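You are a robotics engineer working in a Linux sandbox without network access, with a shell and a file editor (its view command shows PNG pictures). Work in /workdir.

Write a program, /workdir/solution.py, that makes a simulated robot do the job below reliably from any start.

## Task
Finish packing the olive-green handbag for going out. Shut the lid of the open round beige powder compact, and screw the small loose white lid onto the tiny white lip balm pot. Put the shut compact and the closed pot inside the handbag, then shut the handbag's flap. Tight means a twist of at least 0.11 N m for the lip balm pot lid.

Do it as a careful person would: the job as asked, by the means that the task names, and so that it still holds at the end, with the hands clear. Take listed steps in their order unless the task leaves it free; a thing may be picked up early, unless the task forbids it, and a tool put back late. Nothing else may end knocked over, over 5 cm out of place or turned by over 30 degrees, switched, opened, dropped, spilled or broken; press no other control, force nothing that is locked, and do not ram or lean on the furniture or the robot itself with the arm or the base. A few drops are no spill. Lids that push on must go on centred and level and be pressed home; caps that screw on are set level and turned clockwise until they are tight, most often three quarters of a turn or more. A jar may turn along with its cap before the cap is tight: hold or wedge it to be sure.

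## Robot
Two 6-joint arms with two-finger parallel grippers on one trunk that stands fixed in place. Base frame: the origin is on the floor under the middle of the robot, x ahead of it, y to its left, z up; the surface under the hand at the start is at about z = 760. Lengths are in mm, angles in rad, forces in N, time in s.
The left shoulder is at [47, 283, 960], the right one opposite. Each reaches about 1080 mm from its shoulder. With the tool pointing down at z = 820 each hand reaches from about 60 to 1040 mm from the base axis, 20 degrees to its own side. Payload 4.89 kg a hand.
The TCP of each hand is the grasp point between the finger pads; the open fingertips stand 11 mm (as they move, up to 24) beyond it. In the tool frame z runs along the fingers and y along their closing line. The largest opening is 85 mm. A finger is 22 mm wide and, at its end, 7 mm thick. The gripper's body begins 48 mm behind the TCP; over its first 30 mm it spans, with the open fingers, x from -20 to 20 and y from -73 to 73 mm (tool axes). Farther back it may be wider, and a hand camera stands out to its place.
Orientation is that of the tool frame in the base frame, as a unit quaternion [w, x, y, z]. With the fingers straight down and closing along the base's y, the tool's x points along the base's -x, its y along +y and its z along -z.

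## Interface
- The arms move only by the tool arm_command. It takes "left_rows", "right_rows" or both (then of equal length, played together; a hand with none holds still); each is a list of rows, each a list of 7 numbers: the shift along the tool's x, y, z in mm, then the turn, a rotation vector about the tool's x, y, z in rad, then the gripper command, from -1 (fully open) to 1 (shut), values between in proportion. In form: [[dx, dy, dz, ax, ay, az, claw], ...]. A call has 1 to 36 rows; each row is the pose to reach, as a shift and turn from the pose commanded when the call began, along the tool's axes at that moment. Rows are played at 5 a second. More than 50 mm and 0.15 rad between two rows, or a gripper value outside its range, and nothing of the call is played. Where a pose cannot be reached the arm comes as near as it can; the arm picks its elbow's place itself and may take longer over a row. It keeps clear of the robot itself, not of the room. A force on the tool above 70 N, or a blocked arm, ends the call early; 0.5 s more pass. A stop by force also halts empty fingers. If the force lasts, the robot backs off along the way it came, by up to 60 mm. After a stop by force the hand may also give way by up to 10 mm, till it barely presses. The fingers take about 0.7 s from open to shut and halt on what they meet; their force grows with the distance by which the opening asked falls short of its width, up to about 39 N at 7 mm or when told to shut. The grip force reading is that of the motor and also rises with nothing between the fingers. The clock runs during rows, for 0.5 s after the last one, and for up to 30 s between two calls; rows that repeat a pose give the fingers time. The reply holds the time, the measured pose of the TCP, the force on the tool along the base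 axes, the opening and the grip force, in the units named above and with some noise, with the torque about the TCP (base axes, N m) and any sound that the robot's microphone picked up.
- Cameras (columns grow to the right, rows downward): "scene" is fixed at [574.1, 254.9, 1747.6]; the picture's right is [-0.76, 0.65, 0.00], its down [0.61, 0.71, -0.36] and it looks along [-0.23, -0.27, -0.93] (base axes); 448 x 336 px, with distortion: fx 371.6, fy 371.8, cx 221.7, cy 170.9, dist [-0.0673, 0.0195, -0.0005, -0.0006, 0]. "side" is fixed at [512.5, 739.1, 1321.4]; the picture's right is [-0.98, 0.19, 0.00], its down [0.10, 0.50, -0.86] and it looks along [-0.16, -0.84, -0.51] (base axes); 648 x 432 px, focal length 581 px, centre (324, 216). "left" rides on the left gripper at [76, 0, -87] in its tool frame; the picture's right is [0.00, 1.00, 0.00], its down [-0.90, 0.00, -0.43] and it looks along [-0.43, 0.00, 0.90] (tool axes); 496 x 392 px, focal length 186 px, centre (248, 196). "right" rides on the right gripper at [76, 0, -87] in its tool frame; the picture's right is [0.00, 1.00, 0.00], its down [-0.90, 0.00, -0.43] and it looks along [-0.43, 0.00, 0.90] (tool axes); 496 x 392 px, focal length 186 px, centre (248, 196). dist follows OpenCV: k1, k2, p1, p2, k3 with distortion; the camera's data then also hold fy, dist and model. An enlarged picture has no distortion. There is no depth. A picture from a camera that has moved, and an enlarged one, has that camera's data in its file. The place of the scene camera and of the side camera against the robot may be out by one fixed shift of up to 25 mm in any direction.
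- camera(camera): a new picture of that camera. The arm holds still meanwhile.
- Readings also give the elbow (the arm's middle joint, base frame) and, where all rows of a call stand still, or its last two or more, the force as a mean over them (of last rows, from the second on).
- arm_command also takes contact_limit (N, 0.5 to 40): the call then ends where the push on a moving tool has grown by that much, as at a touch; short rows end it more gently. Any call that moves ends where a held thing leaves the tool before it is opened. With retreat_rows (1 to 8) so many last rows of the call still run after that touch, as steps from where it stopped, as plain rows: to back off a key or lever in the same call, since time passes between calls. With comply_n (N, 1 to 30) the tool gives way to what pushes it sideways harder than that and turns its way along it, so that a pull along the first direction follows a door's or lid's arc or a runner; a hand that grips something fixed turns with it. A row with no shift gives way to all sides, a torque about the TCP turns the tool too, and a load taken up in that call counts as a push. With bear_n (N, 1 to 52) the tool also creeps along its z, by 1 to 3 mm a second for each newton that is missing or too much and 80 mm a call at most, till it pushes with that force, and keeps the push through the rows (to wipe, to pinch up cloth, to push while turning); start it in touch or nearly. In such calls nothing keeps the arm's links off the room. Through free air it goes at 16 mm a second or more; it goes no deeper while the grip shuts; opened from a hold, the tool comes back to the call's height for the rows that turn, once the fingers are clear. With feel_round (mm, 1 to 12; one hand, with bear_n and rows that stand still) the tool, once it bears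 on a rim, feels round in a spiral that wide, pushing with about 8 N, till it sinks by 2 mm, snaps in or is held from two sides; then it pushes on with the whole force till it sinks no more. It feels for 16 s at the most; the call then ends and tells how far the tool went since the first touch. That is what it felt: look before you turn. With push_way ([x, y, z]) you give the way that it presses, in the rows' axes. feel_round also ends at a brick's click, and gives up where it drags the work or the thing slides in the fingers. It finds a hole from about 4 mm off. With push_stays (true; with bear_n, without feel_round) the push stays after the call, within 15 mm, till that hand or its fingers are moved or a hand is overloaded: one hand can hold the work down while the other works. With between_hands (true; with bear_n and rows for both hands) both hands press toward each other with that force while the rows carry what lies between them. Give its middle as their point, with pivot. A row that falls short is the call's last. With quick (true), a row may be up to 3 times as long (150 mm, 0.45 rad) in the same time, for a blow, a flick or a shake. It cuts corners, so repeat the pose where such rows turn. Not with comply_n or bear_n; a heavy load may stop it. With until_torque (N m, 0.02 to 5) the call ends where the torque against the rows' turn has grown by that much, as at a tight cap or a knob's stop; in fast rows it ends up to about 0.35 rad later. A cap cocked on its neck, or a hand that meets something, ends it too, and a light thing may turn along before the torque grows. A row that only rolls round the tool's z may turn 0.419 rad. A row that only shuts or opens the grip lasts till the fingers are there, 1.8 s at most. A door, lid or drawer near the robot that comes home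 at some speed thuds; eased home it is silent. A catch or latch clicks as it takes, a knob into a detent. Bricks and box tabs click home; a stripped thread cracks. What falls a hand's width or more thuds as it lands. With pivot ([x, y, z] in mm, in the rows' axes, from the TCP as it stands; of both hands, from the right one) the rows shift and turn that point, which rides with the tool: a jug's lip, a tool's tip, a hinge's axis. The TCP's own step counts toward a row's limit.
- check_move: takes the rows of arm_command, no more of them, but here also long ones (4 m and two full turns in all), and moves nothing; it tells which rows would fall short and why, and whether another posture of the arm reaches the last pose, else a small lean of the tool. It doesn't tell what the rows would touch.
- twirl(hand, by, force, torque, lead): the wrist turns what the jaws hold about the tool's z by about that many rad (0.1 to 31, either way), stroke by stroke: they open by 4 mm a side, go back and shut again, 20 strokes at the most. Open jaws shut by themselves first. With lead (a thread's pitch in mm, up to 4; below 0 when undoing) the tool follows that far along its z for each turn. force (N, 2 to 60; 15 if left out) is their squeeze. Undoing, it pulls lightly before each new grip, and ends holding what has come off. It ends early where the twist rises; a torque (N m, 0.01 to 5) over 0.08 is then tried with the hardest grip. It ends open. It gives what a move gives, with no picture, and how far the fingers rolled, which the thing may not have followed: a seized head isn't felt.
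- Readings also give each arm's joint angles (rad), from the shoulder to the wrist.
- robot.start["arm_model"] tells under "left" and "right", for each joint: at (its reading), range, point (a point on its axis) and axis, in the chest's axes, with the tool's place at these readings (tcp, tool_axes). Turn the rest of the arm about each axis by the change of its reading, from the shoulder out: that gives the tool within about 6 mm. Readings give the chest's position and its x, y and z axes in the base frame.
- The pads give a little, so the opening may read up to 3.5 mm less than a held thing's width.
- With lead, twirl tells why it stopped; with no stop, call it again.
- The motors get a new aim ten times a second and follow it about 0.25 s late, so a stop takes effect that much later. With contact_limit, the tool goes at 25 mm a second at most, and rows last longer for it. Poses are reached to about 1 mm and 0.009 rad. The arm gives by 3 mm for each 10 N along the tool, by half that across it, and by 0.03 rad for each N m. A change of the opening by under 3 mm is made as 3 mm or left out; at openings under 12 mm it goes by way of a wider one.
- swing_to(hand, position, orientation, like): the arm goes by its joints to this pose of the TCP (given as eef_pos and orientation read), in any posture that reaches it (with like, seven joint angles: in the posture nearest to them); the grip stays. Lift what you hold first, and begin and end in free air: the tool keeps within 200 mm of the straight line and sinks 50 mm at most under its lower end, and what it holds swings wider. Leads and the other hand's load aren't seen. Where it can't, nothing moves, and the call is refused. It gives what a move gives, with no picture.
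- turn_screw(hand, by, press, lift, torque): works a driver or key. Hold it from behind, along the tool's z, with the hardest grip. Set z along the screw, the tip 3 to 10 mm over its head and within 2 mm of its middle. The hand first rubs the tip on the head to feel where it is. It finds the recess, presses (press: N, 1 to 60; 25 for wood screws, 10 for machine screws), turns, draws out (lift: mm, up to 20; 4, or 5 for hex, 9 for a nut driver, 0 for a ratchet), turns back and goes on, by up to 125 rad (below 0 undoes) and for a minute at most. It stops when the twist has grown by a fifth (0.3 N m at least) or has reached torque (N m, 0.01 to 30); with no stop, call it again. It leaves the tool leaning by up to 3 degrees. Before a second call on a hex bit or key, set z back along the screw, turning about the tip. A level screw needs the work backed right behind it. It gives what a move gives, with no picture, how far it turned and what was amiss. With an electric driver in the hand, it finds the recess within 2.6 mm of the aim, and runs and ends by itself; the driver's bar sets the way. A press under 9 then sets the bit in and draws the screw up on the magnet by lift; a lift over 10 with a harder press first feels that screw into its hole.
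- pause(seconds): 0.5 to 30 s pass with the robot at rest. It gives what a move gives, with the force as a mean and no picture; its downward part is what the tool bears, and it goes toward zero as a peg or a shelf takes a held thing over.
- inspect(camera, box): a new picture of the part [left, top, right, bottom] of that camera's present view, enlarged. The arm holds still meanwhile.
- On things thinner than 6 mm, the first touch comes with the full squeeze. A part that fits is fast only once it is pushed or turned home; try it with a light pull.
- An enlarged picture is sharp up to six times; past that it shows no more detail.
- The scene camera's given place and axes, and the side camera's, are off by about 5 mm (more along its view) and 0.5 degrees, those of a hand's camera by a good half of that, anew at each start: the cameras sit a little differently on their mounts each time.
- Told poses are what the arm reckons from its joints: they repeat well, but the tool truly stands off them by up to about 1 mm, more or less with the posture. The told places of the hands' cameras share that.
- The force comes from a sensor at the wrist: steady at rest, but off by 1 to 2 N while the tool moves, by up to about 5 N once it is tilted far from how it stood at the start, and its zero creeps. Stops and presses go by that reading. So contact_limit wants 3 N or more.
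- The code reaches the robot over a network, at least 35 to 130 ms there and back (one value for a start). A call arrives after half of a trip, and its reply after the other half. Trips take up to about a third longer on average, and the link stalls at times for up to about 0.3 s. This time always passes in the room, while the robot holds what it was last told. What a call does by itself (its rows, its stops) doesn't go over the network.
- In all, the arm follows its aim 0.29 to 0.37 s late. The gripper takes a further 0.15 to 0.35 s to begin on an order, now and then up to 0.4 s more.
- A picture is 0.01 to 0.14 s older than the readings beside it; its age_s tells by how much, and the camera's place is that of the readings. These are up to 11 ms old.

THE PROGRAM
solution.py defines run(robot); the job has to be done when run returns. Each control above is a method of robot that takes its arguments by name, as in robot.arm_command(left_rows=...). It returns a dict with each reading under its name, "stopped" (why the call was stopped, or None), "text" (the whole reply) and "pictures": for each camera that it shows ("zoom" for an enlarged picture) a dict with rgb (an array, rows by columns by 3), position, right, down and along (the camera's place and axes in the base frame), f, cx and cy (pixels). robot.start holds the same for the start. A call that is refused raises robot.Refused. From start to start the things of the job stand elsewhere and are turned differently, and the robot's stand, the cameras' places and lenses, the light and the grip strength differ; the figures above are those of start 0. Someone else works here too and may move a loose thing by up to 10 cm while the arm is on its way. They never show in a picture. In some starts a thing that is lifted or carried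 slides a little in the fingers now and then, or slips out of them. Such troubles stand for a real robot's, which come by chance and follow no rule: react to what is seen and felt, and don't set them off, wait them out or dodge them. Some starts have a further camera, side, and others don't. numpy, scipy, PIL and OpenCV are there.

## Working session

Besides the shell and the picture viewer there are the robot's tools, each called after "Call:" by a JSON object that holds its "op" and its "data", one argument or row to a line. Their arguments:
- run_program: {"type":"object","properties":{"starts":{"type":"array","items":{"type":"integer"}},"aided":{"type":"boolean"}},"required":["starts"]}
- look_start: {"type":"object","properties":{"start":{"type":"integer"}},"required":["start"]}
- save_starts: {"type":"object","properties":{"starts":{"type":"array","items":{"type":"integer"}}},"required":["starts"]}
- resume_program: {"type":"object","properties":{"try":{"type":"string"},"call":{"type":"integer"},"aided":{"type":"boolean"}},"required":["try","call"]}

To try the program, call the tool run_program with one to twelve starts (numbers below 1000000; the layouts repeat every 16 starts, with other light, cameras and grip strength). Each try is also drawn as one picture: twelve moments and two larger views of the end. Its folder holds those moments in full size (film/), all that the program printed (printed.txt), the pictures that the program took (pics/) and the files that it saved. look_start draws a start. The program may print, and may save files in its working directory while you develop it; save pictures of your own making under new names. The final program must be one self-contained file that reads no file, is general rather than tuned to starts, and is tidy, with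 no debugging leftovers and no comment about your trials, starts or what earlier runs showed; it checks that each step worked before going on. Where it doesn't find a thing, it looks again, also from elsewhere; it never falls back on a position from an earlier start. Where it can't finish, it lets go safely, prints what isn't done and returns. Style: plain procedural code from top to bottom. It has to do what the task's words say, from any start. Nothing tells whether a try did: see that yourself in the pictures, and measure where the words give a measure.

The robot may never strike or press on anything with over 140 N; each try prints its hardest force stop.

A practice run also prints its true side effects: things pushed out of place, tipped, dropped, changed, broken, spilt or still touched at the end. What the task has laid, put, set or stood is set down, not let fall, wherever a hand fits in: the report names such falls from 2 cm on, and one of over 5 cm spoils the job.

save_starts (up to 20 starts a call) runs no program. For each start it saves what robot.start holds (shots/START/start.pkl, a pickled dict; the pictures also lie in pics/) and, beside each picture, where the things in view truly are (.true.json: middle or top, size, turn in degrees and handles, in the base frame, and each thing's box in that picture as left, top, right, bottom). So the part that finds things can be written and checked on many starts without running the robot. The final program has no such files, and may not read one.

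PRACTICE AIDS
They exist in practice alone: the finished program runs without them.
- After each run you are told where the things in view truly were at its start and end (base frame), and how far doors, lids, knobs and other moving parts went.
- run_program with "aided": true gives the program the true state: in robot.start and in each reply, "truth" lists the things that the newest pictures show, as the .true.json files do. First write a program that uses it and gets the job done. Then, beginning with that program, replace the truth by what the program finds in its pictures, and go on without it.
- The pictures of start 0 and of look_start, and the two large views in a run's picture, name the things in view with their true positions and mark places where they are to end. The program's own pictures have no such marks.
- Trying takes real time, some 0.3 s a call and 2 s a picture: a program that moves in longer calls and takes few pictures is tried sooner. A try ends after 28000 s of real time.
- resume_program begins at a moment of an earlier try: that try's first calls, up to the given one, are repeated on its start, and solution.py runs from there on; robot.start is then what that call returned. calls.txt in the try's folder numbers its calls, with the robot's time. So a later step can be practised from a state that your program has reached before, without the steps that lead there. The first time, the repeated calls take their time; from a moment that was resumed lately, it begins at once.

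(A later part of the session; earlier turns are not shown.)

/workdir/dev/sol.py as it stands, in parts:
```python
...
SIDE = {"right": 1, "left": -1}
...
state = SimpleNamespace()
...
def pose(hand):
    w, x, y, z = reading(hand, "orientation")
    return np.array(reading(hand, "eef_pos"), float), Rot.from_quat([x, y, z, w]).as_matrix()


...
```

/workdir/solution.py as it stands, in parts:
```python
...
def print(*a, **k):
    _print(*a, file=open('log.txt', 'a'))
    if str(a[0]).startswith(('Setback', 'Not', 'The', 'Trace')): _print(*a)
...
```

Call:
{"op": "run_program", "data": {
  "starts": [33,34,35,36,37,38]
}}

```text
start 33: the program ran to its end; ended at 235 s after 142 calls; force stops 0; side effects: none; picture: runs/018_start33/film.png
truly, at the start (base frame, mm): beige compact lid middle [404.0, -445.0, 804.0], turned to 100.1 degrees (shut 0.0, open 120.0); lip balm pot middle [350.0, -224.0, 771.0], turned -94.0 degrees; olive handbag top [490.0, 107.0, 766.0], turned 145.0 degrees; powder compact middle [403.0, -401.0, 766.0], turned -178.0 degrees; olive handbag flap middle [432.0, 23.0, 951.0], turned to 150.0 degrees (shut 0.0, open 150.0); olive handbag middle [490.0, 107.0, 830.0], turned 145.0 degrees; lip balm pot lid middle [360.0, -90.0, 765.0], turned 90.0 degrees
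truly, at the end (base frame, mm): beige compact lid middle [403.0, -401.0, 777.0], turned to -0.0 degrees (shut 0.0, open 120.0); lip balm pot middle [350.0, -224.0, 771.0], turned -94.0 degrees; olive handbag top [490.0, 107.0, 766.0], turned 145.0 degrees; powder compact middle [403.0, -401.0, 766.0], turned -178.0 degrees; olive handbag flap middle [432.0, 23.0, 951.0], turned to 150.0 degrees (shut 0.0, open 150.0)
truly, parts that move: beige compact lid turns from 0 (shut) to 120 (open) degrees: 100.1 at the start, -0 to 100.1 on the way, -0 at the end; olive handbag flap turns from 0 (shut) to 150 (open) degrees: 150 at the start, 150 to 150 on the way, 150 at the end; nude eyeshadow palette lid turns from 0 (shut) to 120 (open) degrees: -0 at the start, -0 to -0 on the way, -0 at the end; binder clip lever turns from 0 (shut) to 41 (open) degrees: -0 at the start, -0 to -0 on the way, -0 at the end; water spray bottle trigger turns from 0 (shut) to 20 (open) degrees: -0 at the start, -0 to -0 on the way, -0 at the end; desk fan vanes turns from 0 (shut) to 180 (open) degrees: -0 at the start, -0 to -0 on the way, -0 at the end; kitchen scale tare button slides from 0 (shut) to 2 (open) mm: -0 at the start, -0 to -0 on the way, -0 at the end; pink compact lid turns from 0 (shut) to 120 (open) degrees: -0 at the start, -0 to -0 on the way, -0 at the end
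Setback: not to be seen: open compact
Setback: the lid is not where it was
Setback: not to be seen: shut compact
Setback: the left hand did not get where it was sent (None)
Setback: the left hand did not get where it was sent (None)
Setback: the left hand did not get where it was sent (None)
Setback: the left hand did not get where it was sent (None)
Not done: screwing the lid on, tightening the lid, packing the compact, packing the pot, shutting the flap

start 34: the program ran to its end; ended at 101 s after 98 calls; force stops 0; side effects: none; picture: runs/018_start34/film.png
truly, at the start (base frame, mm): beige compact lid middle [443.0, -60.0, 804.0], turned to 100.1 degrees (shut 0.0, open 120.0); lip balm pot middle [457.0, -308.0, 771.0], turned 14.0 degrees; olive handbag top [556.0, 161.0, 766.0], turned 126.0 degrees; powder compact middle [413.0, -92.0, 766.0], turned -43.0 degrees; olive handbag flap middle [473.0, 101.0, 951.0], turned to 150.0 degrees (shut 0.0, open 150.0); olive handbag middle [556.0, 161.0, 830.0], turned 126.0 degrees
truly, at the end (base frame, mm): beige compact lid middle [443.0, -60.0, 804.0], turned to 100.1 degrees (shut 0.0, open 120.0); lip balm pot middle [457.0, -308.0, 771.0], turned 14.0 degrees; olive handbag top [556.0, 161.0, 766.0], turned 126.0 degrees; powder compact middle [413.0, -92.0, 766.0], turned -43.0 degrees; olive handbag flap middle [473.0, 101.0, 951.0], turned to 150.0 degrees (shut 0.0, open 150.0)
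truly, parts that move: beige compact lid turns from 0 (shut) to 120 (open) degrees: 100.1 at the start, 100.1 to 100.1 on the way, 100.1 at the end; olive handbag flap turns from 0 (shut) to 150 (open) degrees: 150 at the start, 150 to 150 on the way, 150 at the end; nude eyeshadow palette lid turns from 0 (shut) to 120 (open) degrees: -0 at the start, -0 to -0 on the way, -0 at the end; binder clip lever turns from 0 (shut) to 41 (open) degrees: -0 at the start, -0 to -0 on the way, -0 at the end; rose eyeshadow palette lid turns from 0 (shut) to 120 (open) degrees: -0 at the start, -0 to -0 on the way, -0 at the end
Setback: the open compact is not where it was
Setback: the open compact is not where it was
Setback: the open compact is not where it was
Setback: the open compact is not where it was
Setback: the open compact is not where it was
Setback: the open compact is not where it was
Not done: shutting the compact, screwing the lid on, tightening the lid, packing the compact, packing the pot, shutting the flap

start 35: the program ran to its end; ended at 339 s after 176 calls; force stops 0; side effects: none; picture: runs/018_start35/film.png
truly, at the start (base frame, mm): beige compact lid middle [558.0, -12.0, 804.0], turned to 100.1 degrees (shut 0.0, open 120.0); lip balm pot middle [366.0, -104.0, 771.0], turned -2.0 degrees; olive handbag top [441.0, 173.0, 766.0], turned -97.0 degrees; powder compact middle [596.0, 10.0, 766.0], turned 120.0 degrees; olive handbag flap middle [542.0, 160.0, 951.0], turned to 150.0 degrees (shut 0.0, open 150.0); olive handbag middle [441.0, 173.0, 830.0], turned -97.0 degrees; nude eyeshadow palette lid middle [610.0, -190.0, 771.0], turned to -0.0 degrees (shut 0.0, open 120.0); index card middle [565.0, 340.0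, 760.0], turned -180.0 degrees; nude eyeshadow palette middle [610.0, -190.0, 764.0], turned -98.0 degrees; highlighter box middle [590.0, -80.0, 764.0], turned -48.0 degrees; kitchen scale tare button middle [524.0, 455.0, 779.0], slid to -0.0 (shut 0.0, open 2.0); thin bangle middle [645.0, -295.0, 762.0], turned 120.0 degrees
truly, at the end (base frame, mm): beige compact lid middle [430.0, -250.0, 777.0], turned to -0.0 degrees (shut 0.0, open 120.0); lip balm pot middle [390.0, -129.0, 771.0], turned 177.0 degrees; olive handbag top [441.0, 173.0, 766.0], turned -97.0 degrees; powder compact middle [430.0, -250.0, 766.0], turned 120.0 degrees; olive handbag flap middle [542.0, 160.0, 951.0], turned to 150.0 degrees (shut 0.0, open 150.0)
truly, parts that move: beige compact lid turns from 0 (shut) to 120 (open) degrees: 100.1 at the start, -0 to 100.4 on the way, -0 at the end; olive handbag flap turns from 0 (shut) to 150 (open) degrees: 150 at the start, 150 to 150 on the way, 150 at the end; nude eyeshadow palette lid turns from 0 (shut) to 120 (open) degrees: -0 at the start, -0 to -0 on the way, -0 at the end; kitchen scale tare button slides from 0 (shut) to 2 (open) mm: -0 at the start, -0 to -0 on the way, -0 at the end; binder clip lever turns from 0 (shut) to 41 (open) degrees: -0 at the start, -0 to -0 on the way, -0 at the end; rose eyeshadow palette lid turns from 0 (shut) to 120 (open) degrees: -0 at the start, -0 to -0 on the way, -0 at the end; pink compact lid turns from 0 (shut) to 120 (open) degrees: -0 at the start, -0 to -0 on the way, -0 at the end
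Setback: the lid did not come tight
Setback: the lid did not come tight
Setback: the lid did not come tight
Setback: the lid did not come tight
Setback: the lid did not come tight
Setback: the lid did not come tight
Not done: tightening the lid, packing the compact, packing the pot, shutting the flap

start 36: the program ran to its end; ended at 295 s after 144 calls; force stops 0; side effects: none; picture: runs/018_start36/film.png
truly, at the start (base frame, mm): beige compact lid middle [479.0, -153.0, 804.0], turned to 100.1 degrees (shut 0.0, open 120.0); lip balm pot middle [428.0, -88.0, 771.0], turned -3.0 degrees; olive handbag top [569.0, 96.0, 766.0], turned 51.0 degrees; powder compact middle [467.0, -195.0, 766.0], turned -15.0 degrees; olive handbag flap middle [490.0, 161.0, 951.0], turned to 150.0 degrees (shut 0.0, open 150.0)
truly, at the end (base frame, mm): beige compact lid middle [587.0, 119.0, 783.0], turned to -0.0 degrees (shut 0.0, open 120.0); lip balm pot middle [558.0, 53.0, 777.0], turned -105.0 degrees; olive handbag top [570.0, 95.0, 766.0], turned 51.0 degrees; powder compact middle [587.0, 119.0, 772.0], turned 5.0 degrees; olive handbag flap middle [587.0, 81.0, 888.0], turned to -0.0 degrees (shut 0.0, open 150.0)
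truly, parts that move: beige compact lid turns from 0 (shut) to 120 (open) degrees: 100.1 at the start, -0 to 100.1 on the way, -0 at the end; olive handbag flap turns from 0 (shut) to 150 (open) degrees: 150 at the start, -0 to 150 on the way, -0 at the end; nude eyeshadow palette lid turns from 0 (shut) to 120 (open) degrees: -0 at the start, -0 to -0 on the way, -0 at the end; binder clip lever turns from 0 (shut) to 41 (open) degrees: -0 at the start, -0 to -0 on the way, -0 at the end; rose eyeshadow palette lid turns from 0 (shut) to 120 (open) degrees: -0 at the start, -0 to -0 on the way, -0 at the end; kitchen scale tare button slides from 0 (shut) to 2 (open) mm: -0 at the start, -0 to -0 on the way, -0 at the end
Setback: the lid did not settle on the pot's neck
Setback: the lid did not come tight
The handbag is packed and shut.

start 37: the program ran to its end; ended at 314 s after 163 calls; force stops 0; side effects: none; picture: runs/018_start37/film.png
truly, at the start (base frame, mm): beige compact lid middle [528.0, -153.0, 804.0], turned to 100.1 degrees (shut 0.0, open 120.0); lip balm pot middle [324.0, -108.0, 771.0], turned -91.0 degrees; olive handbag top [593.0, 214.0, 766.0], turned -155.0 degrees; powder compact middle [489.0, -173.0, 766.0], turned -63.0 degrees; olive handbag flap middle [637.0, 121.0, 950.0], turned to 150.0 degrees (shut 0.0, open 150.0); olive handbag middle [593.0, 214.0, 830.0], turned -155.0 degrees
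truly, at the end (base frame, mm): beige compact lid middle [620.0, 232.0, 784.0], turned to -0.0 degrees (shut 0.0, open 120.0); lip balm pot middle [560.0, 212.0, 777.0], turned -170.0 degrees; olive handbag top [592.0, 216.0, 766.0], turned -155.0 degrees; powder compact middle [620.0, 232.0, 772.0], turned -25.0 degrees; olive handbag flap middle [583.0, 235.0, 889.0], turned to -0.0 degrees (shut 0.0, open 150.0)
truly, parts that move: beige compact lid turns from 0 (shut) to 120 (open) degrees: 100.1 at the start, -0 to 100.1 on the way, -0 at the end; olive handbag flap turns from 0 (shut) to 150 (open) degrees: 150 at the start, -0 to 150 on the way, -0 at the end; nude eyeshadow palette lid turns from 0 (shut) to 120 (open) degrees: -0 at the start, -0 to -0 on the way, -0 at the end; binder clip lever turns from 0 (shut) to 41 (open) degrees: -0 at the start, -0 to -0 on the way, -0 at the end; rose eyeshadow palette lid turns from 0 (shut) to 120 (open) degrees: -0 at the start, -0 to -0 on the way, -0 at the end; pink compact lid turns from 0 (shut) to 120 (open) degrees: -0 at the start, -0 to -0 on the way, -0 at the end; kitchen scale tare button slides from 0 (shut) to 2 (open) mm: -0 at the start, -0 to -0 on the way, -0 at the end; desk fan vanes turns from 0 (shut) to 180 (open) degrees: -0 at the start, -0 to -0 on the way, -0 at the end
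Setback: the lid did not settle on the pot's neck
Setback: the lid did not come tight
Setback: the lid did not come tight
The handbag is packed and shut.

start 38: the program ran to its end; ended at 244 s after 112 calls; force stops 0; side effects: none; picture: runs/018_start38/film.png
truly, at the start (base frame, mm): beige compact lid middle [284.0, -269.0, 804.0], turned to 100.1 degrees (shut 0.0, open 120.0); lip balm pot middle [528.0, -270.0, 771.0], turned -161.0 degrees; olive handbag top [564.0, 156.0, 766.0], turned 81.0 degrees; powder compact middle [310.0, -234.0, 766.0], turned 143.0 degrees; olive handbag flap middle [463.0, 171.0, 951.0], turned to 150.0 degrees (shut 0.0, open 150.0); olive handbag middle [564.0, 156.0, 830.0], turned 81.0 degrees
truly, at the end (base frame, mm): beige compact lid middle [560.0, 126.0, 783.0], turned to -0.0 degrees (shut 0.0, open 120.0); lip balm pot middle [572.0, 192.0, 777.0], turned 116.0 degrees; olive handbag top [565.0, 156.0, 766.0], turned 81.0 degrees; powder compact middle [560.0, 126.0, 772.0], turned 165.0 degrees; olive handbag flap middle [586.0, 153.0, 888.0], turned to -0.0 degrees (shut 0.0, open 150.0)
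truly, parts that move: beige compact lid turns from 0 (shut) to 120 (open) degrees: 100.1 at the start, -0 to 100.1 on the way, -0 at the end; olive handbag flap turns from 0 (shut) to 150 (open) degrees: 150 at the start, -0 to 150 on the way, -0 at the end; nude eyeshadow palette lid turns from 0 (shut) to 120 (open) degrees: -0 at the start, -0 to -0 on the way, -0 at the end; pink compact lid turns from 0 (shut) to 120 (open) degrees: -0 at the start, -0 to -0 on the way, -0 at the end; binder clip lever turns from 0 (shut) to 41 (open) degrees: -0 at the start, -0 to -0 on the way, -0 at the end; rose eyeshadow palette lid turns from 0 (shut) to 120 (open) degrees: -0 at the start, -0 to -0 on the way, -0 at the end; kitchen scale tare button slides from 0 (shut) to 2 (open) mm: -0 at the start, -0 to -0 on the way, -0 at the end
Setback: the lid did not come tight
The handbag is packed and shut.
```

```bash
cd /workdir/runs; cat > ../dev/lg.sh <<'E'
# lg.sh run 'sed range'
sed -n "$2" /workdir/runs/$1/log.txt | sed -E "s/ +/ /g; s/\[ /[/g; s/ 760\. 0\. 0\. ?//g; s/stopped in row ([0-9]+) \([a-z ]+\): the (.{14}).*/STOP\1 \2/; s/[{}']//g; s/contact_limit/cl/; s/until_torque/ut/" | grep -v look_closely | cut -c1-170
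E
for s in 35 36 37 38; do echo == $s; sh ../dev/lg.sh 018_start$s '/===== screw/,/===== pack_c/p' | grep -E "bear_n|Setback|rec (closed )?pot|fit lid" | uniq | head -44; done
```

```text
== 35
 rec pot ((0.52 [365.9 -103.6]))
 fit lid [366.8 -103.2 839.2 0. 0. ] (0.53 [366.2 -103. 839. 0. 0. ])
#52 t93 l 8 bear_n: 10 ([366.7 -104.6 804. ] R(yaw116 tilt0)) F [-1.7, 1.2, 9.8] Mz 0.0 o 26.8 
#53 t101 l 34 bear_n: 10, ut: 0.25 ([367.2 -103.9 801.2] R(yaw167 tilt0)) F [-1.4, 1.9, 10.9] Mz 0.02 o 26.8 
 rec closed pot ((0.61 [366.8 -104.]))
 rec closed pot ((0.62 [368. -104.8]))
#62 t119 l 4 bear_n: 10 ([368.2 -105.5 810.1] R(yaw-75 tilt0)) F [0.3, 2.1, 10.2] Mz 0.01 o 10.0 
#63 t130 l 33 bear_n: 44, ut: 0.25 ([369.5 -107.7 809.1] R(yaw-120 tilt1)) F [-2.7, 0.8, 44.6] Mz 0.01 o 9.2 
#64 t132 l 33 bear_n: 48, ut: 0.16 ([370.5 -108.2 810.2] R(yaw-122 tilt1)) F [0.0, 0.0, 3.7] Mz -0.01 o 8.0 STOP10 torque grew by
Setback: the lid did not come tight
 rec closed pot ((0.73 [370.5 -108.1]))
 rec closed pot ((0.65 [371.6 -108.3]))
#84 t165 l 4 bear_n: 10 ([372. -108.6 810.1] R(yaw-47 tilt0)) F [-2.2, 1.9, 10.9] Mz 0.03 o 8.4 
#85 t174 l 33 bear_n: 44, ut: 0.25 ([373.6 -111.6 810.1] R(yaw-81 tilt0)) F [-0.4, 0.6, 2.7] Mz -0.03 o 8.4 STOP29 torque grew by
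#86 t177 l 33 bear_n: 48, ut: 0.16 ([374.8 -113.1 810.2] R(yaw-83 tilt0)) F [-0.9, 0.0, 3.2] Mz 0.0 o 8.4 STOP10 torque grew by
Setback: the lid did not come tight
 rec closed pot ((0.72 [374.7 -113.3]))
 rec closed pot ((0.68 [375.4 -112.9]))
#106 t209 l 4 bear_n: 10 ([376.2 -113.4 809.9] R(yaw-47 tilt0)) F [-1.4, 0.5, 10.2] Mz 0.03 o 8.4 
#107 t213 l 33 bear_n: 44, ut: 0.25 ([377.6 -115.4 810.4] R(yaw-56 tilt0)) F [-0.5, 0.2, 2.9] Mz 0.0 o 8.4 STOP14 torque grew by
#108 t215 l 33 bear_n: 48, ut: 0.16 ([379. -117.1 810.1] R(yaw-58 tilt0)) F [-1.2, 0.4, 3.6] Mz -0.01 o 8.4 STOP11 torque grew by
Setback: the lid did not come tight
 rec closed pot ((0.74 [379.2 -117.3]))
 rec closed pot ((0.70 [379.1 -117.]))
#128 t246 l 4 bear_n: 10 ([379.6 -117.6 809.9] R(yaw-47 tilt0)) F [-0.7, 0.3, 9.6] Mz 0.0 o 8.4 
#129 t250 l 33 bear_n: 44, ut: 0.25 ([380.8 -119.1 810.1] R(yaw-56 tilt0)) F [-0.8, 0.8, 3.9] Mz -0.02 o 8.4 STOP15 torque grew by
#130 t253 l 33 bear_n: 48, ut: 0.16 ([382.3 -120.6 810.3] R(yaw-57 tilt0)) F [-0.5, 0.7, 3.9] Mz -0.01 o 8.4 STOP10 torque grew by
Setback: the lid did not come tight
 rec closed pot ((0.74 [381.9 -120.6]))
 rec closed pot ((0.69 [382.9 -120.4]))
#150 t284 l 4 bear_n: 10 ([383.7 -121.2 810.1] R(yaw-46 tilt0)) F [-0.8, -0.2, 9.5] Mz 0.0 o 8.4 
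#151 t286 l 33 bear_n: 44, ut: 0.25 ([384.3 -122.9 810.3] R(yaw-50 tilt0)) F [-0.8, -0.2, 3.8] Mz -0.01 o 8.4 STOP11 torque grew by
#152 t289 l 33 bear_n: 48, ut: 0.16 ([385.7 -124.4 810.1] R(yaw-52 tilt0)) F [-0.7, 0.6, 4.3] Mz -0.03 o 8.4 STOP10 torque grew by
Setback: the lid did not come tight
 rec closed pot ((0.75 [385.4 -123.4]))
 rec closed pot ((0.64 [385.2 -123.8]))
#172 t320 l 4 bear_n: 10 ([385.8 -124.5 809.9] R(yaw-46 tilt0)) F [-1.8, 1.8, 8.9] Mz 0.02 o 8.4 
#173 t329 l 33 bear_n: 44, ut: 0.25 ([388. -127.1 810.3] R(yaw-78 tilt0)) F [-0.9, 0.2, 3.4] Mz 0.01 o 8.4 STOP27 torque grew by
#174 t332 l 33 bear_n: 48, ut: 0.16 ([389.4 -128.9 810.2] R(yaw-81 tilt0)) F [-1.1, 0.3, 3.6] Mz -0.03 o 8.4 STOP10 torque grew by
Setback: the lid did not come tight
== 36
 rec pot ((0.58 [427.5 -88.3]))
 fit lid [426.6 -88.4 838.8 0. 0. ] (0.57 [426.7 -88.4 838.6 0. 0. ])
#41 t66 r 8 bear_n: 10 ([429.3 -88.2 807.7] R(yaw-170 tilt0)) F [-0.3, 0.7, 10.3] Mz 0.02 o 26.8 
Setback: the lid did not settle on the pots neck
 rec pot ((0.61 [427.2 -88.5]))
 rec pot ((0.57 [427.1 -88.8]))
 fit lid [426.7 -88.4 838.4 0. 0. ] (0.58 [426.9 -88.3 838.2 0. 0. ])
 fit lid [426.7 -88.4 838.4 0. 0. ] (0.58 [426.9 -88.3 838.3 0. 0. ])
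#77 t131 r 8 bear_n: 10 ([426.5 -89. 804.1] R(yaw-170 tilt0)) F [-0.8, -0.5, 9.4] Mz 0.01 o 26.5 
#78 t139 r 34 bear_n: 10, ut: 0.25 ([427.1 -89. 801.2] R(yaw-119 tilt0)) F [-0.5, -1.6, 12.0] Mz 0.02 o 26.5 
 rec closed pot ((0.59 [427. -89.1]))
 rec closed pot ((0.63 [427.4 -88.8]))
#87 t156 r 4 bear_n: 10 ([428. -89. 809.7] R(yaw-2 tilt0)) F [-0.7, 0.4, 10.2] Mz 0.01 o 7.9 
#88 t168 r 33 bear_n: 44, ut: 0.25 ([431.1 -87.6 808.7] R(yaw-46 tilt1)) F [-2.0, -0.8, 43.0] Mz 0.01 o 8.8 
#89 t170 r 33 bear_n: 48, ut: 0.16 ([431.4 -87.6 810.1] R(yaw-48 tilt1)) F [-0.2, -0.6, 4.2] Mz -0.01 o 7.9 STOP10 torque grew by
Setback: the lid did not come tight
 rec closed pot ((0.71 [431.9 -86.9]))
 rec closed pot ((0.65 [432.2 -86.3]))
#107 t189 r 4 bear_n: 10 ([432.8 -85.7 809.6] R(yaw12 tilt0)) F [-1.2, -0.5, 9.6] Mz 0.01 o 7.9 
#108 t195 r 33 bear_n: 44, ut: 0.25 ([435. -84.1 809.7] R(yaw-10 tilt0)) F [-0.5, -1.0, 6.0] Mz 0.01 o 7.9 STOP22 torque grew by
#109 t198 r 33 bear_n: 48, ut: 0.16 ([436.7 -83.3 809.8] R(yaw-12 tilt0)) F [-1.4, -0.3, 8.3] Mz -0.02 o 7.9 STOP10 torque grew by
 rec closed pot ((0.62 [436.6 -83.9]))
== 37
 rec pot ((0.59 [323.8 -108.6]))
 fit lid [322.4 -109.4 838.3 0. 0. ] (0.58 [322. -108.2 837.1 0. 0. ])
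#40 t58 l 8 bear_n: 10 ([325.5 -110. 808.8] R(yaw113 tilt0)) F [0.0, 0.5, 9.7] Mz 0.02 o 26.8 
Setback: the lid did not settle on the pots neck
 rec pot ((0.52 [324.1 -109.8]))
 rec pot ((0.59 [323.9 -108.5]))
 fit lid [325.1 -110.6 838.1 0. 0. ] (0.57 [324.8 -110.1 837.8 0. 0. ])
 fit lid [325.1 -110.6 838.1 0. 0. ] (0.56 [324.9 -110.3 838.1 0. 0. ])
#72 t102 l 8 bear_n: 10 ([324.7 -108.9 804.4] R(yaw113 tilt0)) F [-0.5, 0.5, 10.4] Mz 0.01 o 26.8 
#73 t110 l 34 bear_n: 10, ut: 0.25 ([325.3 -108.9 801.5] R(yaw163 tilt0)) F [0.0, 0.3, 11.6] Mz 0.01 o 26.8 
 rec closed pot ((0.64 [324.8 -108.8]))
 rec closed pot ((0.68 [325.7 -109.5]))
#82 t127 l 4 bear_n: 10 ([325.5 -109.5 810. ] R(yaw-79 tilt0)) F [-0.8, 1.4, 8.1] Mz 0.03 o 9.6 
#83 t137 l 33 bear_n: 44, ut: 0.25 ([327.5 -112.2 808.8] R(yaw-123 tilt0)) F [-1.1, 1.4, 43.7] Mz 0.02 o 8.8 
#84 t140 l 33 bear_n: 48, ut: 0.16 ([328.5 -112.7 810.3] R(yaw-125 tilt0)) F [0.8, -0.6, 3.2] Mz 0.0 o 8.0 STOP10 torque grew by
Setback: the lid did not come tight
 rec closed pot ((0.78 [328.7 -111.7]))
 rec closed pot ((0.71 [328.7 -112.7]))
#104 t171 l 4 bear_n: 10 ([328.5 -113.7 809.9] R(yaw-50 tilt0)) F [-0.1, 0.6, 10.3] Mz 0.02 o 8.0 
#105 t178 l 33 bear_n: 44, ut: 0.25 ([330.3 -115.8 810. ] R(yaw-76 tilt0)) F [-0.5, 0.4, 3.1] Mz 0.0 o 8.0 STOP23 torque grew by
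#106 t181 l 33 bear_n: 48, ut: 0.16 ([331.7 -117.8 810.2] R(yaw-77 tilt0)) F [0.9, -0.2, 2.8] Mz -0.02 o 8.0 STOP10 torque grew by
Setback: the lid did not come tight
 rec closed pot ((0.77 [333.2 -116.6]))
 rec closed pot ((0.70 [333. -118.1]))
#126 t211 l 4 bear_n: 10 ([334. -118.4 809.9] R(yaw-49 tilt0)) F [-0.7, 1.4, 9.8] Mz 0.01 o 8.0 
#127 t215 l 33 bear_n: 44, ut: 0.25 ([335.2 -120.6 810.1] R(yaw-59 tilt0)) F [-0.2, 0.5, 2.7] Mz 0.0 o 8.0 STOP14 torque grew by
#128 t218 l 33 bear_n: 48, ut: 0.16 ([336.5 -122.4 810. ] R(yaw-60 tilt0)) F [0.4, 0.3, 3.0] Mz 0.0 o 8.0 STOP10 torque grew by
 rec closed pot ((0.73 [336. -122.3]))
== 38
 rec pot ((0.54 [527.7 -270.6]))
 fit lid [527.3 -269.8 838.2 0. 0. ] (0.66 [527.2 -269.8 838.3 0. 0. ])
#42 t69 r 8 bear_n: 10 ([528.3 -270.7 804.4] R(yaw165 tilt0)) F [-0.2, -0.6, 10.5] Mz 0.0 o 26.7 
#43 t77 r 34 bear_n: 10, ut: 0.25 ([528.8 -270.3 801.7] R(yaw-144 tilt0)) F [-0.3, -0.6, 10.8] Mz 0.01 o 26.7 
 rec closed pot ((0.63 [528.2 -270.2]))
 rec closed pot ((0.71 [528.9 -270.2]))
#52 t94 r 4 bear_n: 10 ([528.9 -270.3 810. ] R(yaw-26 tilt0)) F [-1.6, 0.1, 10.3] Mz 0.0 o 8.1 
#53 t104 r 33 bear_n: 44, ut: 0.25 ([532. -270.4 809.1] R(yaw-71 tilt0)) F [-1.0, 0.6, 43.2] Mz 0.02 o 8.7 
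#54 t106 r 33 bear_n: 48, ut: 0.16 ([533.6 -270.6 810.1] R(yaw-73 tilt0)) F [-0.6, -0.8, 7.0] Mz 0.01 o 8.4 STOP10 torque grew by
Setback: the lid did not come tight
 rec closed pot ((0.78 [534.3 -272.1]))
 rec closed pot ((0.70 [533.9 -271.]))
#74 t135 r 4 bear_n: 10 ([534.6 -271.1 809.8] R(yaw-12 tilt0)) F [-1.5, 0.1, 8.9] Mz 0.02 o 8.1 
#75 t142 r 33 bear_n: 44, ut: 0.25 ([538.4 -271. 809.9] R(yaw-39 tilt0)) F [-0.3, -0.1, 6.0] Mz 0.01 o 8.1 STOP25 torque grew by
#76 t145 r 33 bear_n: 48, ut: 0.16 ([540.5 -271.2 809.9] R(yaw-41 tilt1)) F [-0.9, -0.6, 8.6] Mz 0.0 o 8.1 STOP10 torque grew by
 rec closed pot ((0.72 [540.7 -270.9]))
```

```bash
cd /workdir/dev; sh lg.sh 018_start36 '/^#35/,/^#42/p'; cat sol.py > ../solution.py; cat >> ../solution.py <<'E'

def run(robot):
    np.set_printoptions(precision=1, suppress=True, linewidth=200)
    state.robot, state.reply, state.held, state.packer = robot, robot.start, None, None
    state.claw, state.mount, state.table_tint = dict.fromkeys(SIDE, -1.0), {}, {}
    state.things = {}; h = "right"
    C = [pose(h)[0], pose(h)[1]]
    def mv(d, n=1, rest=2, **o):
        d = np.array(d, float)
        rows = [[*(d * (i + 1) / n) @ C[1], 0, 0, 0, -1] for i in range(n)]
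        state.reply = robot.arm_command(right_rows=rows + rows[-1:] * rest, **o)
        C[0] = C[0] + d
        print(d, rest, o or '', 'err', pose(h)[0] - C[0], 1000 * Rot.from_matrix(pose(h)[1] @ C[1].T).as_rotvec())
    mv([0, -100, -300], 10); mv([0, 0, 0]); mv([0, 0, 0]); mv([0, 0, -7]); mv([0, 0, -7]); mv([0, 0, -7]); mv([0, 0, -7], rest=6)
    for d in [1, 0, 0], [0, 1, 0]:
        for s in .7, .7, .7, .7, -.7, -.7, -.7, -.7, .7, -.7:
            mv(np.multiply(d, s))
    for _ in range(4): mv([2, 2, -6])
    for _ in range(3): mv([0, 0, -6], 3)
    for _ in range(3): mv([0, 0, -6], 3, contact_limit=5)
E
```

```text
#35 t58 r 5 ([309.1 -41.1 856.5] R(yaw-160 tilt0)) F [-0.5, 0.1, 0.4] Mz 0.0 o 26.8 
#36 t60 r 6 ([427.1 -88.4 865.2] R(yaw-170 tilt0)) F [-0.6, 0.6, 0.4] Mz 0.0 o 26.8 
 rec pot ((0.58 [427.5 -88.3]))
 fit lid [426.6 -88.4 838.8 0. 0. ] (0.57 [426.7 -88.4 838.6 0. 0. ])
 fit lid [426.6 -88.4 838.8 0. 0. ] (0.57 [426.7 -88.4 838.6 0. 0. ])
#39 t62 r 2 ([427.5 -87.9 818.4] R(yaw-170 tilt0)) F [0.0, 0.2, 0.2] Mz 0.02 o 26.8 
#40 t63 r 1 ([428.3 -88.8 811.3] R(yaw-170 tilt0)) F [0.1, 0.6, 0.4] Mz 0.01 o 26.8 
#41 t66 r 8 bear_n: 10 ([429.3 -88.2 807.7] R(yaw-170 tilt0)) F [-0.3, 0.7, 10.3] Mz 0.02 o 26.8 
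#42 t68 r 3 ([426.7 -88.4 860.9] R(yaw-170 tilt0)) F [0.0, 0.1, -0.1] Mz -0.01 o 26.8 
```

Call:
{"op": "run_program", "data": {
  "starts": [36]
}}

```text
start 36: the program ran to its end; ended at 52 s after 37 calls; force stops 0; side effects: none; picture: runs/019_start36/film.png
truly, at the start (base frame, mm): beige compact lid middle [479.0, -153.0, 804.0], turned to 100.1 degrees (shut 0.0, open 120.0); lip balm pot middle [428.0, -88.0, 771.0], turned -3.0 degrees; olive handbag top [569.0, 96.0, 766.0], turned 51.0 degrees; powder compact middle [467.0, -195.0, 766.0], turned -15.0 degrees; olive handbag flap middle [490.0, 161.0, 951.0], turned to 150.0 degrees (shut 0.0, open 150.0)
truly, at the end (base frame, mm): beige compact lid middle [479.0, -153.0, 804.0], turned to 100.1 degrees (shut 0.0, open 120.0); lip balm pot middle [428.0, -88.0, 771.0], turned -3.0 degrees; olive handbag top [569.0, 96.0, 766.0], turned 51.0 degrees; powder compact middle [467.0, -195.0, 766.0], turned -15.0 degrees; olive handbag flap middle [490.0, 161.0, 951.0], turned to 150.0 degrees (shut 0.0, open 150.0); makeup brush middle [520.0, -440.0, 776.0], turned 94.0 degrees; makeup brush middle [585.0, -440.0, 776.0], turned 87.0 degrees; thin bangle middle [645.0, -295.0, 762.0], turned 120.0 degrees; pink compact lid middle [690.0, -385.0, 777.0], turned to -0.0 degrees (shut 0.0, open 120.0); powder compact middle [690.0, -385.0, 766.0], turned -95.0 degrees; nude eyeshadow palette lid middle [610.0, -190.0, 771.0], turned to -0.0 degrees (shut 0.0, open 120.0); nude eyeshadow palette middle [610.0, -190.0, 764.0], turned -98.0 degrees; lipstick cap middle [777.0, -343.0, 814.0], turned -90.0 degrees; lipstick cap middle [785.0, -385.0, 814.0], turned -90.0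 degrees; lipstick middle [777.0, -343.0, 794.0], turned -90.0 degrees; lipstick middle [785.0, -385.0, 794.0], turned -90.0 degrees
truly, parts that move: beige compact lid turns from 0 (shut) to 120 (open) degrees: 100.1 at the start, 100.1 to 100.1 on the way, 100.1 at the end; olive handbag flap turns from 0 (shut) to 150 (open) degrees: 150 at the start, 150 to 150 on the way, 150 at the end; pink compact lid turns from 0 (shut) to 120 (open) degrees: -0 at the start, -0 to -0 on the way, -0 at the end; nude eyeshadow palette lid turns from 0 (shut) to 120 (open) degrees: -0 at the start, -0 to -0 on the way, -0 at the end
[   0. -100. -300.] 2  err [-0.1  0.4  0.2] [0. 0. 0.]
[0. 0. 0.] 2  err [-0.1  0.4  0.1] [0. 0. 0.]
[0. 0. 0.] 2  err [-0.2  0.4  0.1] [0. 0. 0.]
[ 0.  0. -7.] 2  err [-0.1  0.5 -0.2] [0. 0. 0.]
[ 0.  0. -7.] 2  err [-0.2  0.6 -0.2] [0. 0. 0.]
[ 0.  0. -7.] 2  err [-0.3  0.5 -0.4] [0. 0. 0.]
[ 0.  0. -7.] 6  err [-0.3  0.4  0.5] [0. 0. 0.]
[0.7 0.  0. ] 2  err [-0.2  0.1  0.4] [0. 0. 0.]
[0.7 0.  0. ] 2  err [0.  0.8 0.3] [0. 0. 0.]
[0.7 0.  0. ] 2  err [-0.1 -0.1  0.5] [0. 0. 0.]
[0.7 0.  0. ] 2  err [-0.2  0.7  0.5] [0. 0. 0.]
[-0.7 -0.  -0. ] 2  err [-0.1 -0.1 -0.6] [0. 0. 0.]
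[-0.7 -0.  -0. ] 2  err [ 0.6 -0.1 -0.7] [0. 0. 0.]
[-0.7 -0.  -0. ] 2  err [-0.5 -0.2 -0.4] [0. 0. 0.]
[-0.7 -0.  -0. ] 2  err [ 0.2 -0.2 -0.5] [0. 0. 0.]
[0.7 0.  0. ] 2  err [-0.5 -0.2 -0.5] [0. 0. 0.]
[-0.7 -0.  -0. ] 2  err [ 0.2 -0.2 -0.5] [0. 0. 0.]
[0.  0.7 0. ] 2  err [-0.3  0.  -0.4] [0. 0. 0.]
[0.  0.7 0. ] 2  err [ 0.3  0.  -0.5] [0. 0. 0.]
[0.  0.7 0. ] 2  err [-0.5  0.  -0.3] [0. 0. 0.]
[0.  0.7 0. ] 2  err [ 0.1  0.2 -0.3] [0. 0. 0.]
[-0.  -0.7 -0. ] 2  err [ 0.2  0.9 -0.3] [0. 0. 0.]
[-0.  -0.7 -0. ] 2  err [ 0.4 -0.2 -0.4] [0. 0. 0.]
[-0.  -0.7 -0. ] 2  err [ 0.4  0.6 -0.4] [0. 0. 0.]
[-0.  -0.7 -0. ] 2  err [ 0.2 -0.2 -0.5] [0. 0. 0.]
[0.  0.7 0. ] 2  err [-0.7 -0.1 -0.3] [0. 0. 0.]
[-0.  -0.7 -0. ] 2  err [-0.6  0.6 -0.3] [0. 0. 0.]
[ 2.  2. -6.] 2  err [ 0.2  0.5 -0.4] [0. 0. 0.]
[ 2.  2. -6.] 2  err [-0.2  0.6 -0.2] [0. 0. 0.]
[ 2.  2. -6.] 2  err [-0.8  0.1 -0.5] [0. 0. 0.]
[ 2.  2. -6.] 2  err [-0.1 -0.2  0.4] [0. 0. 0.]
[ 0.  0. -6.] 2  err [-0.2 -0.2  0.1] [0. 0. 0.]
[ 0.  0. -6.] 2  err [ 0.  -0.1 -0.1] [0. 0. 0.]
[ 0.  0. -6.] 2  err [ 0.   0.  -0.1] [0. 0. 0.]
[ 0.  0. -6.] 2 {'contact_limit': 5} err [-0.2 -0.1  0.1] [0. 0. 0.]
[ 0.  0. -6.] 2 {'contact_limit': 5} err [ 0.1 -0.2 -0.3] [0. 0. 0.]
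[ 0.  0. -6.] 2 {'contact_limit': 5} err [ 0.  -0.3 -0.2] [0. 0. 0.]
```

```bash
cd /workdir/dev; sh lg.sh 018_start33 '1,$p' | head -90; sh lg.sh 018_start34 '1,$p' | head -32
```

```text
 fit_mount ((view view)) -> (0.89 [0.7 1.8 -5.1 0. -0. -0. ]) 0.4s
 fit_mount ((view view)) -> (0.90 [3.1 1.5 -6.2 0. 0. 0. ]) 0.5s
===== choose_packer bag: None, open compact: None, pot: None, lid: None
#7 t5 r 11 ([339.8 -620.1 1230.1] R(yaw-58 tilt0)) F [-0.7, 0.2, -0.5] Mz -0.02 o 85.3 
#8 t8 l 9 ([525.8 208. 1199.9] R(yaw30 tilt0)) F [-0.5, 0.0, -0.2] Mz -0.01 o 85.3 
 fit_bag (view [0.1 0. ]) -> (0.55 [490.9 107.6 760. 145.1 150. ]) 0.3s
 fit bag [490.9 107.6 760. 145.1 150. ] (0.61 [490.5 107.8 760. 145.4 150. ])
 find_bag (left) -> True 0.5s
#11 t12 l 11 ([472.4 -104. 1199.9] R(yaw60 tilt0)) F [-0.1, -0.4, -0.1] Mz 0.0 o 85.3 
 rec pot ((0.51 [350.8 -223.7]))
 rec lid ((0.81 [361. -89.4]))
#20 t18 l 6 ([347.3 -89.2 1199.7] R(yaw60 tilt0)) F [0.8, -0.1, 0.4] Mz 0.0 o 85.3 
#23 t22 l 12 ([270.1 86.5 1199.8] R(yaw0 tilt0)) F [-0.4, -0.3, 0.0] Mz 0.01 o 85.3 
#26 t27 l 15 ([340.2 620.2 1228.7] R(yaw58 tilt0)) F [-0.6, -0.6, 0.2] Mz 0.0 o 85.3 
#27 t31 r 16 ([651.4 -161. 1200.2] R(yaw29 tilt0)) F [-0.7, 0.2, -0.4] Mz -0.02 o 85.3 
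#30 t36 r 16 ([341.2 -621.2 1228.1] R(yaw-58 tilt0)) F [-0.3, -0.1, 0.1] Mz -0.03 o 85.3 
#31 t40 l 11 ([352.5 345.1 1199.3] R(yaw0 tilt0)) F [-0.5, 0.4, 0.5] Mz -0.01 o 85.3 
#34 t44 l 11 ([340.3 619.7 1230.2] R(yaw58 tilt0)) F [-1.4, -1.1, 0.1] Mz 0.02 o 85.3 
#35 t48 r 18 ([730.9 -76.4 1199.4] R(yaw-119 tilt0)) F [-0.4, 0.1, 0.3] Mz -0.01 o 85.3 
#38 t54 r 18 ([338.4 -618.9 1229.2] R(yaw-58 tilt0)) F [-0.1, 0.4, 0.2] Mz -0.03 o 85.3 
#39 t57 l 11 ([619. 424.4 1200.4] R(yaw0 tilt0)) F [-1.5, 0.3, 0.7] Mz 0.01 o 85.3 
#42 t64 l 24 ([701.7 230.4 1199.7] R(yaw-150 tilt0)) F [0.4, -0.5, 0.2] Mz 0.02 o 85.3 
Setback: not to be seen: open compact
#45 t68 l 11 ([413. 41.4 1200. ] R(yaw-119 tilt0)) F [0.1, 0.1, 0.2] Mz 0.01 o 85.3 
 fit_bag (view [0.1 0. ]) -> (0.56 [490.9 107.6 760. 145.2 150. ]) 0.3s
 fit bag [490.9 107.6 760. 145.2 150. ] (0.64 [490.1 107.6 760. 145.5 150. ])
 find_bag (left) -> True 0.4s
#48 t75 l 27 ([340.6 619.2 1231.1] R(yaw58 tilt0)) F [-1.0, -0.5, -0.3] Mz 0.01 o 85.3 
#49 t79 r 14 ([511. -170.5 1199.4] R(yaw0 tilt0)) F [-0.4, 0.6, 0.1] Mz -0.03 o 85.3 
 rec pot ((0.57 [350.4 -223.9]))
 rec lid ((0.86 [361. -89.8]))
 rec open compact ((0.77 [403.1 -401.4]))
 fit_compact_lid (view [403.1 -401.4]) -> (0.72 [403.1 -401.4 760. 181.5 100.4]) 0.1s
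 plan_packing (load[0. 0. 23.] 1) -> (-32.66 right 1 ([460.3 137.1 952.2] R(yaw-123 tilt15)) ([456.7 129.8 817.1] R(yaw-123 tilt15))) 0.8s
 plan_packing (load[0. 0. 23.] -1) -> (-34.32 right -1 ([513.3 106.1 952.4] R(yaw-129 tilt13)) ([515.6 88.6 818.1] R(yaw-129 tilt13))) 0.8s
 plan_packing (load[0. 0. 23.] 1) -> (-19.83 left 1 ([470. 120.1 952.8] R(yaw-117 tilt6)) ([462. 133.9 805.3] R(yaw-117 tilt6))) 1.0s
 plan_packing (load[0. 0. 23.] -1) -> (-19.98 left -1 ([518.8 87.8 952.8] R(yaw-124 tilt7)) ([517.4 93. 805.9] R(yaw-124 tilt7))) 1.0s
===== shut_compact bag: [490.1 107.6 760. 145.5 150. ], open compact: [403.1 -401.4 760. 181.5 100.4], pot: [350.4 -223.9], lid: [361. -89.8]
#59 t88 r 3 ([511. -170.5 1199.3] R(yaw0 tilt0)) F [-0.5, 0.3, 0.2] Mz -0.02 o 0.0 
#60 t92 r 13 ([413.2 -480.1 890.6] R(yaw-30 tilt0)) F [-0.8, -0.1, 0.1] Mz -0.02 o 0.0 
 rec open compact ((0.78 [403.7 -401.2]))
 fit_compact_lid (view [403.7 -401.2]) -> (0.49 [403.7 -401.2 760. 181.8 100. ]) 0.1s
#62 t97 r 18 ([404.6 -386.5 812.7] R(yaw-31 tilt0)) F [-0.3, 0.2, 0.2] Mz -0.01 o 0.0 
#63 t99 r 6 bear_n: 10 ([404.9 -386.4 805.9] R(yaw-31 tilt0)) F [-1.4, 0.0, 9.2] Mz -0.04 o 0.0 click
#64 t101 r 3 ([404.2 -386. 872.7] R(yaw-31 tilt0)) F [-0.3, 0.2, -0.7] Mz -0.04 o 85.0 
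 rec shut compact ((0.63 [404.5 -402.]))
===== screw_lid_on bag: [490.1 107.6 760. 145.5 150. ], pot: [350.4 -223.9], lid: [361. -89.8], shut compact: [404.5 -402.]
 hand_to_turn (pot) -> (left) 0.0s
 plan_pick (lid (left) (0) -2.80) -> None 0.1s
 plan_pick (lid view range(-50, 51, 10)) -> (left R(yaw-46 tilt29)) 0.3s
#66 t105 r 13 ([339.4 -622.6 1227.8] R(yaw-58 tilt0)) F [-0.3, 0.0, -0.3] Mz -0.05 o 85.0 
#67 t108 l 3 ([340.8 619.5 1230.9] R(yaw58 tilt0)) F [-0.5, -0.7, 0.3] Mz 0.03 o 42.1 
#68 t114 l 23 ([339.9 -64.5 851. ] R(yaw-46 tilt30)) F [-2.5, 0.1, 0.5] Mz 0.14 o 42.1 
 rec lid ((0.59 [361.2 -90.]))
Setback: the lid is not where it was
#70 t118 l 16 ([514.6 69.1 1200.2] R(yaw-30 tilt0)) F [-0.6, -0.3, 0.2] Mz 0.01 o 42.1 
 fit_bag (view [0.1 0. ]) -> (0.54 [491.1 107.8 760. 145.5 150. ]) 0.3s
 fit bag [491.1 107.8 760. 145.5 150. ] (0.63 [490.8 107.3 760. 145.3 150. ])
 find_bag (left) -> True 0.3s
#73 t123 l 16 ([474.9 -104.1 1199.7] R(yaw60 tilt0)) F [-0.7, 0.2, 0.2] Mz -0.01 o 42.1 
 rec pot ((0.51 [352. -223.6]))
 rec lid ((0.82 [362. -89.5]))
 rec shut compact ((0.28 [298.8 281.3]))
#83 t128 l 6 ([346. -89.8 1199.8] R(yaw60 tilt0)) F [-0.7, 0.2, -0.4] Mz 0.0 o 42.1 
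#86 t132 l 12 ([270.8 86.9 1199.5] R(yaw0 tilt0)) F [-0.3, -0.2, 0.4] Mz 0.0 o 42.1 
#89 t137 l 15 ([341.1 619.8 1230.2] R(yaw58 tilt0)) F [0.4, -0.3, -0.1] Mz 0.0 o 42.1 
#90 t141 r 16 ([650.9 -161.6 1198.8] R(yaw29 tilt0)) F [-0.3, 0.3, -0.2] Mz -0.03 o 85.0 
 rec shut compact ((0.26 [553.5 43.8]))
#94 t146 r 16 ([339.3 -619.9 1230.3] R(yaw-58 tilt0)) F [-0.6, 0.4, -0.2] Mz -0.04 o 85.0 
#95 t149 l 9 ([342. 382. 1199.7] R(yaw30 tilt0)) F [0.0, 1.0, -0.4] Mz 0.01 o 42.1 
 rec shut compact ((0.24 [481.6 113.5]))
#99 t153 l 9 ([340.3 620.2 1229.3] R(yaw58 tilt0)) F [0.1, -1.0, 0.2] Mz 0.0 o 42.1 
#100 t158 r 18 ([731.7 -77. 1198.4] R(yaw-120 tilt0)) F [-0.3, 0.2, -0.4] Mz -0.04 o 85.0 
 rec shut compact ((0.28 [568.8 70.]))
#104 t163 r 18 ([340.7 -620.9 1230.4] R(yaw-58 tilt0)) F [-0.4, 0.5, -0.2] Mz -0.06 o 85.0 
#105 t167 l 11 ([620. 424.3 1198. ] R(yaw0 tilt0)) F [-0.3, 0.2, -0.3] Mz 0.01 o 42.1 
#108 t173 l 24 ([702. 229. 1200.7] R(yaw-149 tilt0)) F [-0.5, 0.3, 0.2] Mz -0.03 o 42.1 
Setback: not to be seen: shut compact
#111 t177 l 11 ([412.1 42.6 1200.7] R(yaw-120 tilt0)) F [0.0, -0.5, 0.5] Mz -0.01 o 42.1 
 fit_bag (view [0.1 0. ]) -> (0.57 [491.6 107.5 760. 145.2 150. ]) 0.3s
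 fit bag [491.6 107.5 760. 145.2 150. ] (0.65 [490.7 107.5 760. 145.3 150. ])
 find_bag (left) -> True 0.4s
#114 t184 l 27 ([338.6 619.2 1232. ] R(yaw58 tilt0)) F [-0.3, -0.9, 0.0] Mz 0.0 o 42.1 
#115 t188 r 14 ([510.2 -169.6 1199.1] R(yaw0 tilt0)) F [-0.9, 0.2, 0.2] Mz -0.01 o 85.0 
 rec pot ((0.56 [350.1 -223.9]))
 rec lid ((0.86 [360.2 -89.8]))
 rec shut compact ((0.60 [403.6 -401.7]))
 hand_to_turn (pot) -> (left) 0.0s
 plan_pick (lid (left) (0) -2.80) -> None 0.1s
 plan_pick (lid view range(-50, 51, 10)) -> (left R(yaw-46 tilt29)) 0.3s
 fit_mount ((view view)) -> (0.87 [4.4 -3. -1.3 0. 0. 0. ]) 0.5s
 fit_mount ((view view)) -> (0.96 [-0.1 -0.1 -2.1 -0. -0. 0. ]) 0.5s
===== choose_packer bag: None, open compact: None, pot: None, lid: None
#7 t6 r 14 ([339.2 -620.2 1229.3] R(yaw-58 tilt0)) F [-0.2, 1.0, -0.3] Mz 0.0 o 85.1 
#8 t8 l 5 ([536.2 169.8 1200. ] R(yaw0 tilt0)) F [0.8, 0.1, 0.2] Mz -0.01 o 85.1 
 fit_bag (view [0. -0.]) -> (0.62 [556.3 162.1 760. 125.8 150. ]) 0.3s
 fit bag [556.3 162.1 760. 125.8 150. ] (0.63 [556.2 162.3 760. 126. 150. ])
 find_bag (left) -> True 0.4s
#11 t12 l 12 ([472.6 -104.4 1200.4] R(yaw59 tilt0)) F [0.4, 1.1, -0.5] Mz -0.01 o 85.1 
 rec open compact ((0.80 [414.1 -90.7]))
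 fit_compact_lid (view [414.1 -90.7]) -> (0.56 [414.1 -90.7 760. 316.8 99.9]) 0.1s
 rec pot ((0.62 [458.4 -306.5]))
 rec lid ((0.81 [360.9 11.3]))
 plan_packing (load[0. 0. 23.] 1) -> (-28.43 right 1 ([548.9 180.8 952.4] R(yaw-147 tilt12)) ([537. 186.9 813.1] R(yaw-147 tilt12))) 1.1s
 plan_packing (load[0. 0. 23.] -1) -> (-32.00 right -1 ([574.4 151.1 952.5] R(yaw-151 tilt12)) ([573.1 136.6 816.8] R(yaw-151 tilt12))) 1.0s
 plan_packing (load[0. 0. 23.] 1) -> (-19.72 left 1 ([551.3 165.2 952.8] R(yaw-143 tilt6)) ([538.5 196.1 805.1] R(yaw-143 tilt6))) 1.0s
 plan_packing (load[0. 0. 23.] -1) -> (-19.85 left -1 ([555.7 162.7 952.8] R(yaw-143 tilt7)) ([581. 135.3 805.6] R(yaw-143 tilt7))) 1.2s
===== shut_compact bag: [556.2 162.3 760. 126. 150. ], open compact: [414.1 -90.7 760. 316.8 99.9], pot: [458.4 -306.5], lid: [360.9 11.3]
 plan_pick (open compact view range(-50, 51, 10)) -> (left R(yaw48 tilt10)) 0.2s
#21 t22 l 11 ([407.3 -99.2 850.1] R(yaw49 tilt10)) F [0.3, 0.7, 1.5] Mz -0.01 o 85.1 
 rec open compact ((0.76 [413.7 -91.1]))
 fit_compact_lid (view [413.7 -91.1]) -> (0.28 [413.7 -91.1 760. 135.8 80.7]) 0.1s
Setback: the open compact is not where it was
#23 t27 l 16 ([515.4 239.3 1198.8] R(yaw90 tilt0)) F [0.0, 0.3, -0.3] Mz -0.01 o 85.1 
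 fit_bag (view [0. -0.]) -> (0.53 [556.5 162.4 760. 125.9 150. ]) 0.3s
 fit bag [556.5 162.4 760. 125.9 150. ] (0.60 [556.4 162.4 760. 126.1 150. ])
 find_bag (left) -> True 0.4s
#26 t31 l 11 ([472.2 -103.9 1200.6] R(yaw59 tilt0)) F [0.6, 0.5, 0.3] Mz -0.01 o 85.1 
 rec open compact ((0.81 [413.8 -90.7]))
 fit_compact_lid (view [413.8 -90.7]) -> (0.57 [413.8 -90.7 760. 316.8 99.9]) 0.1s
 rec pot ((0.60 [458.1 -306.6]))
 rec lid ((0.86 [360.5 11.2]))
```

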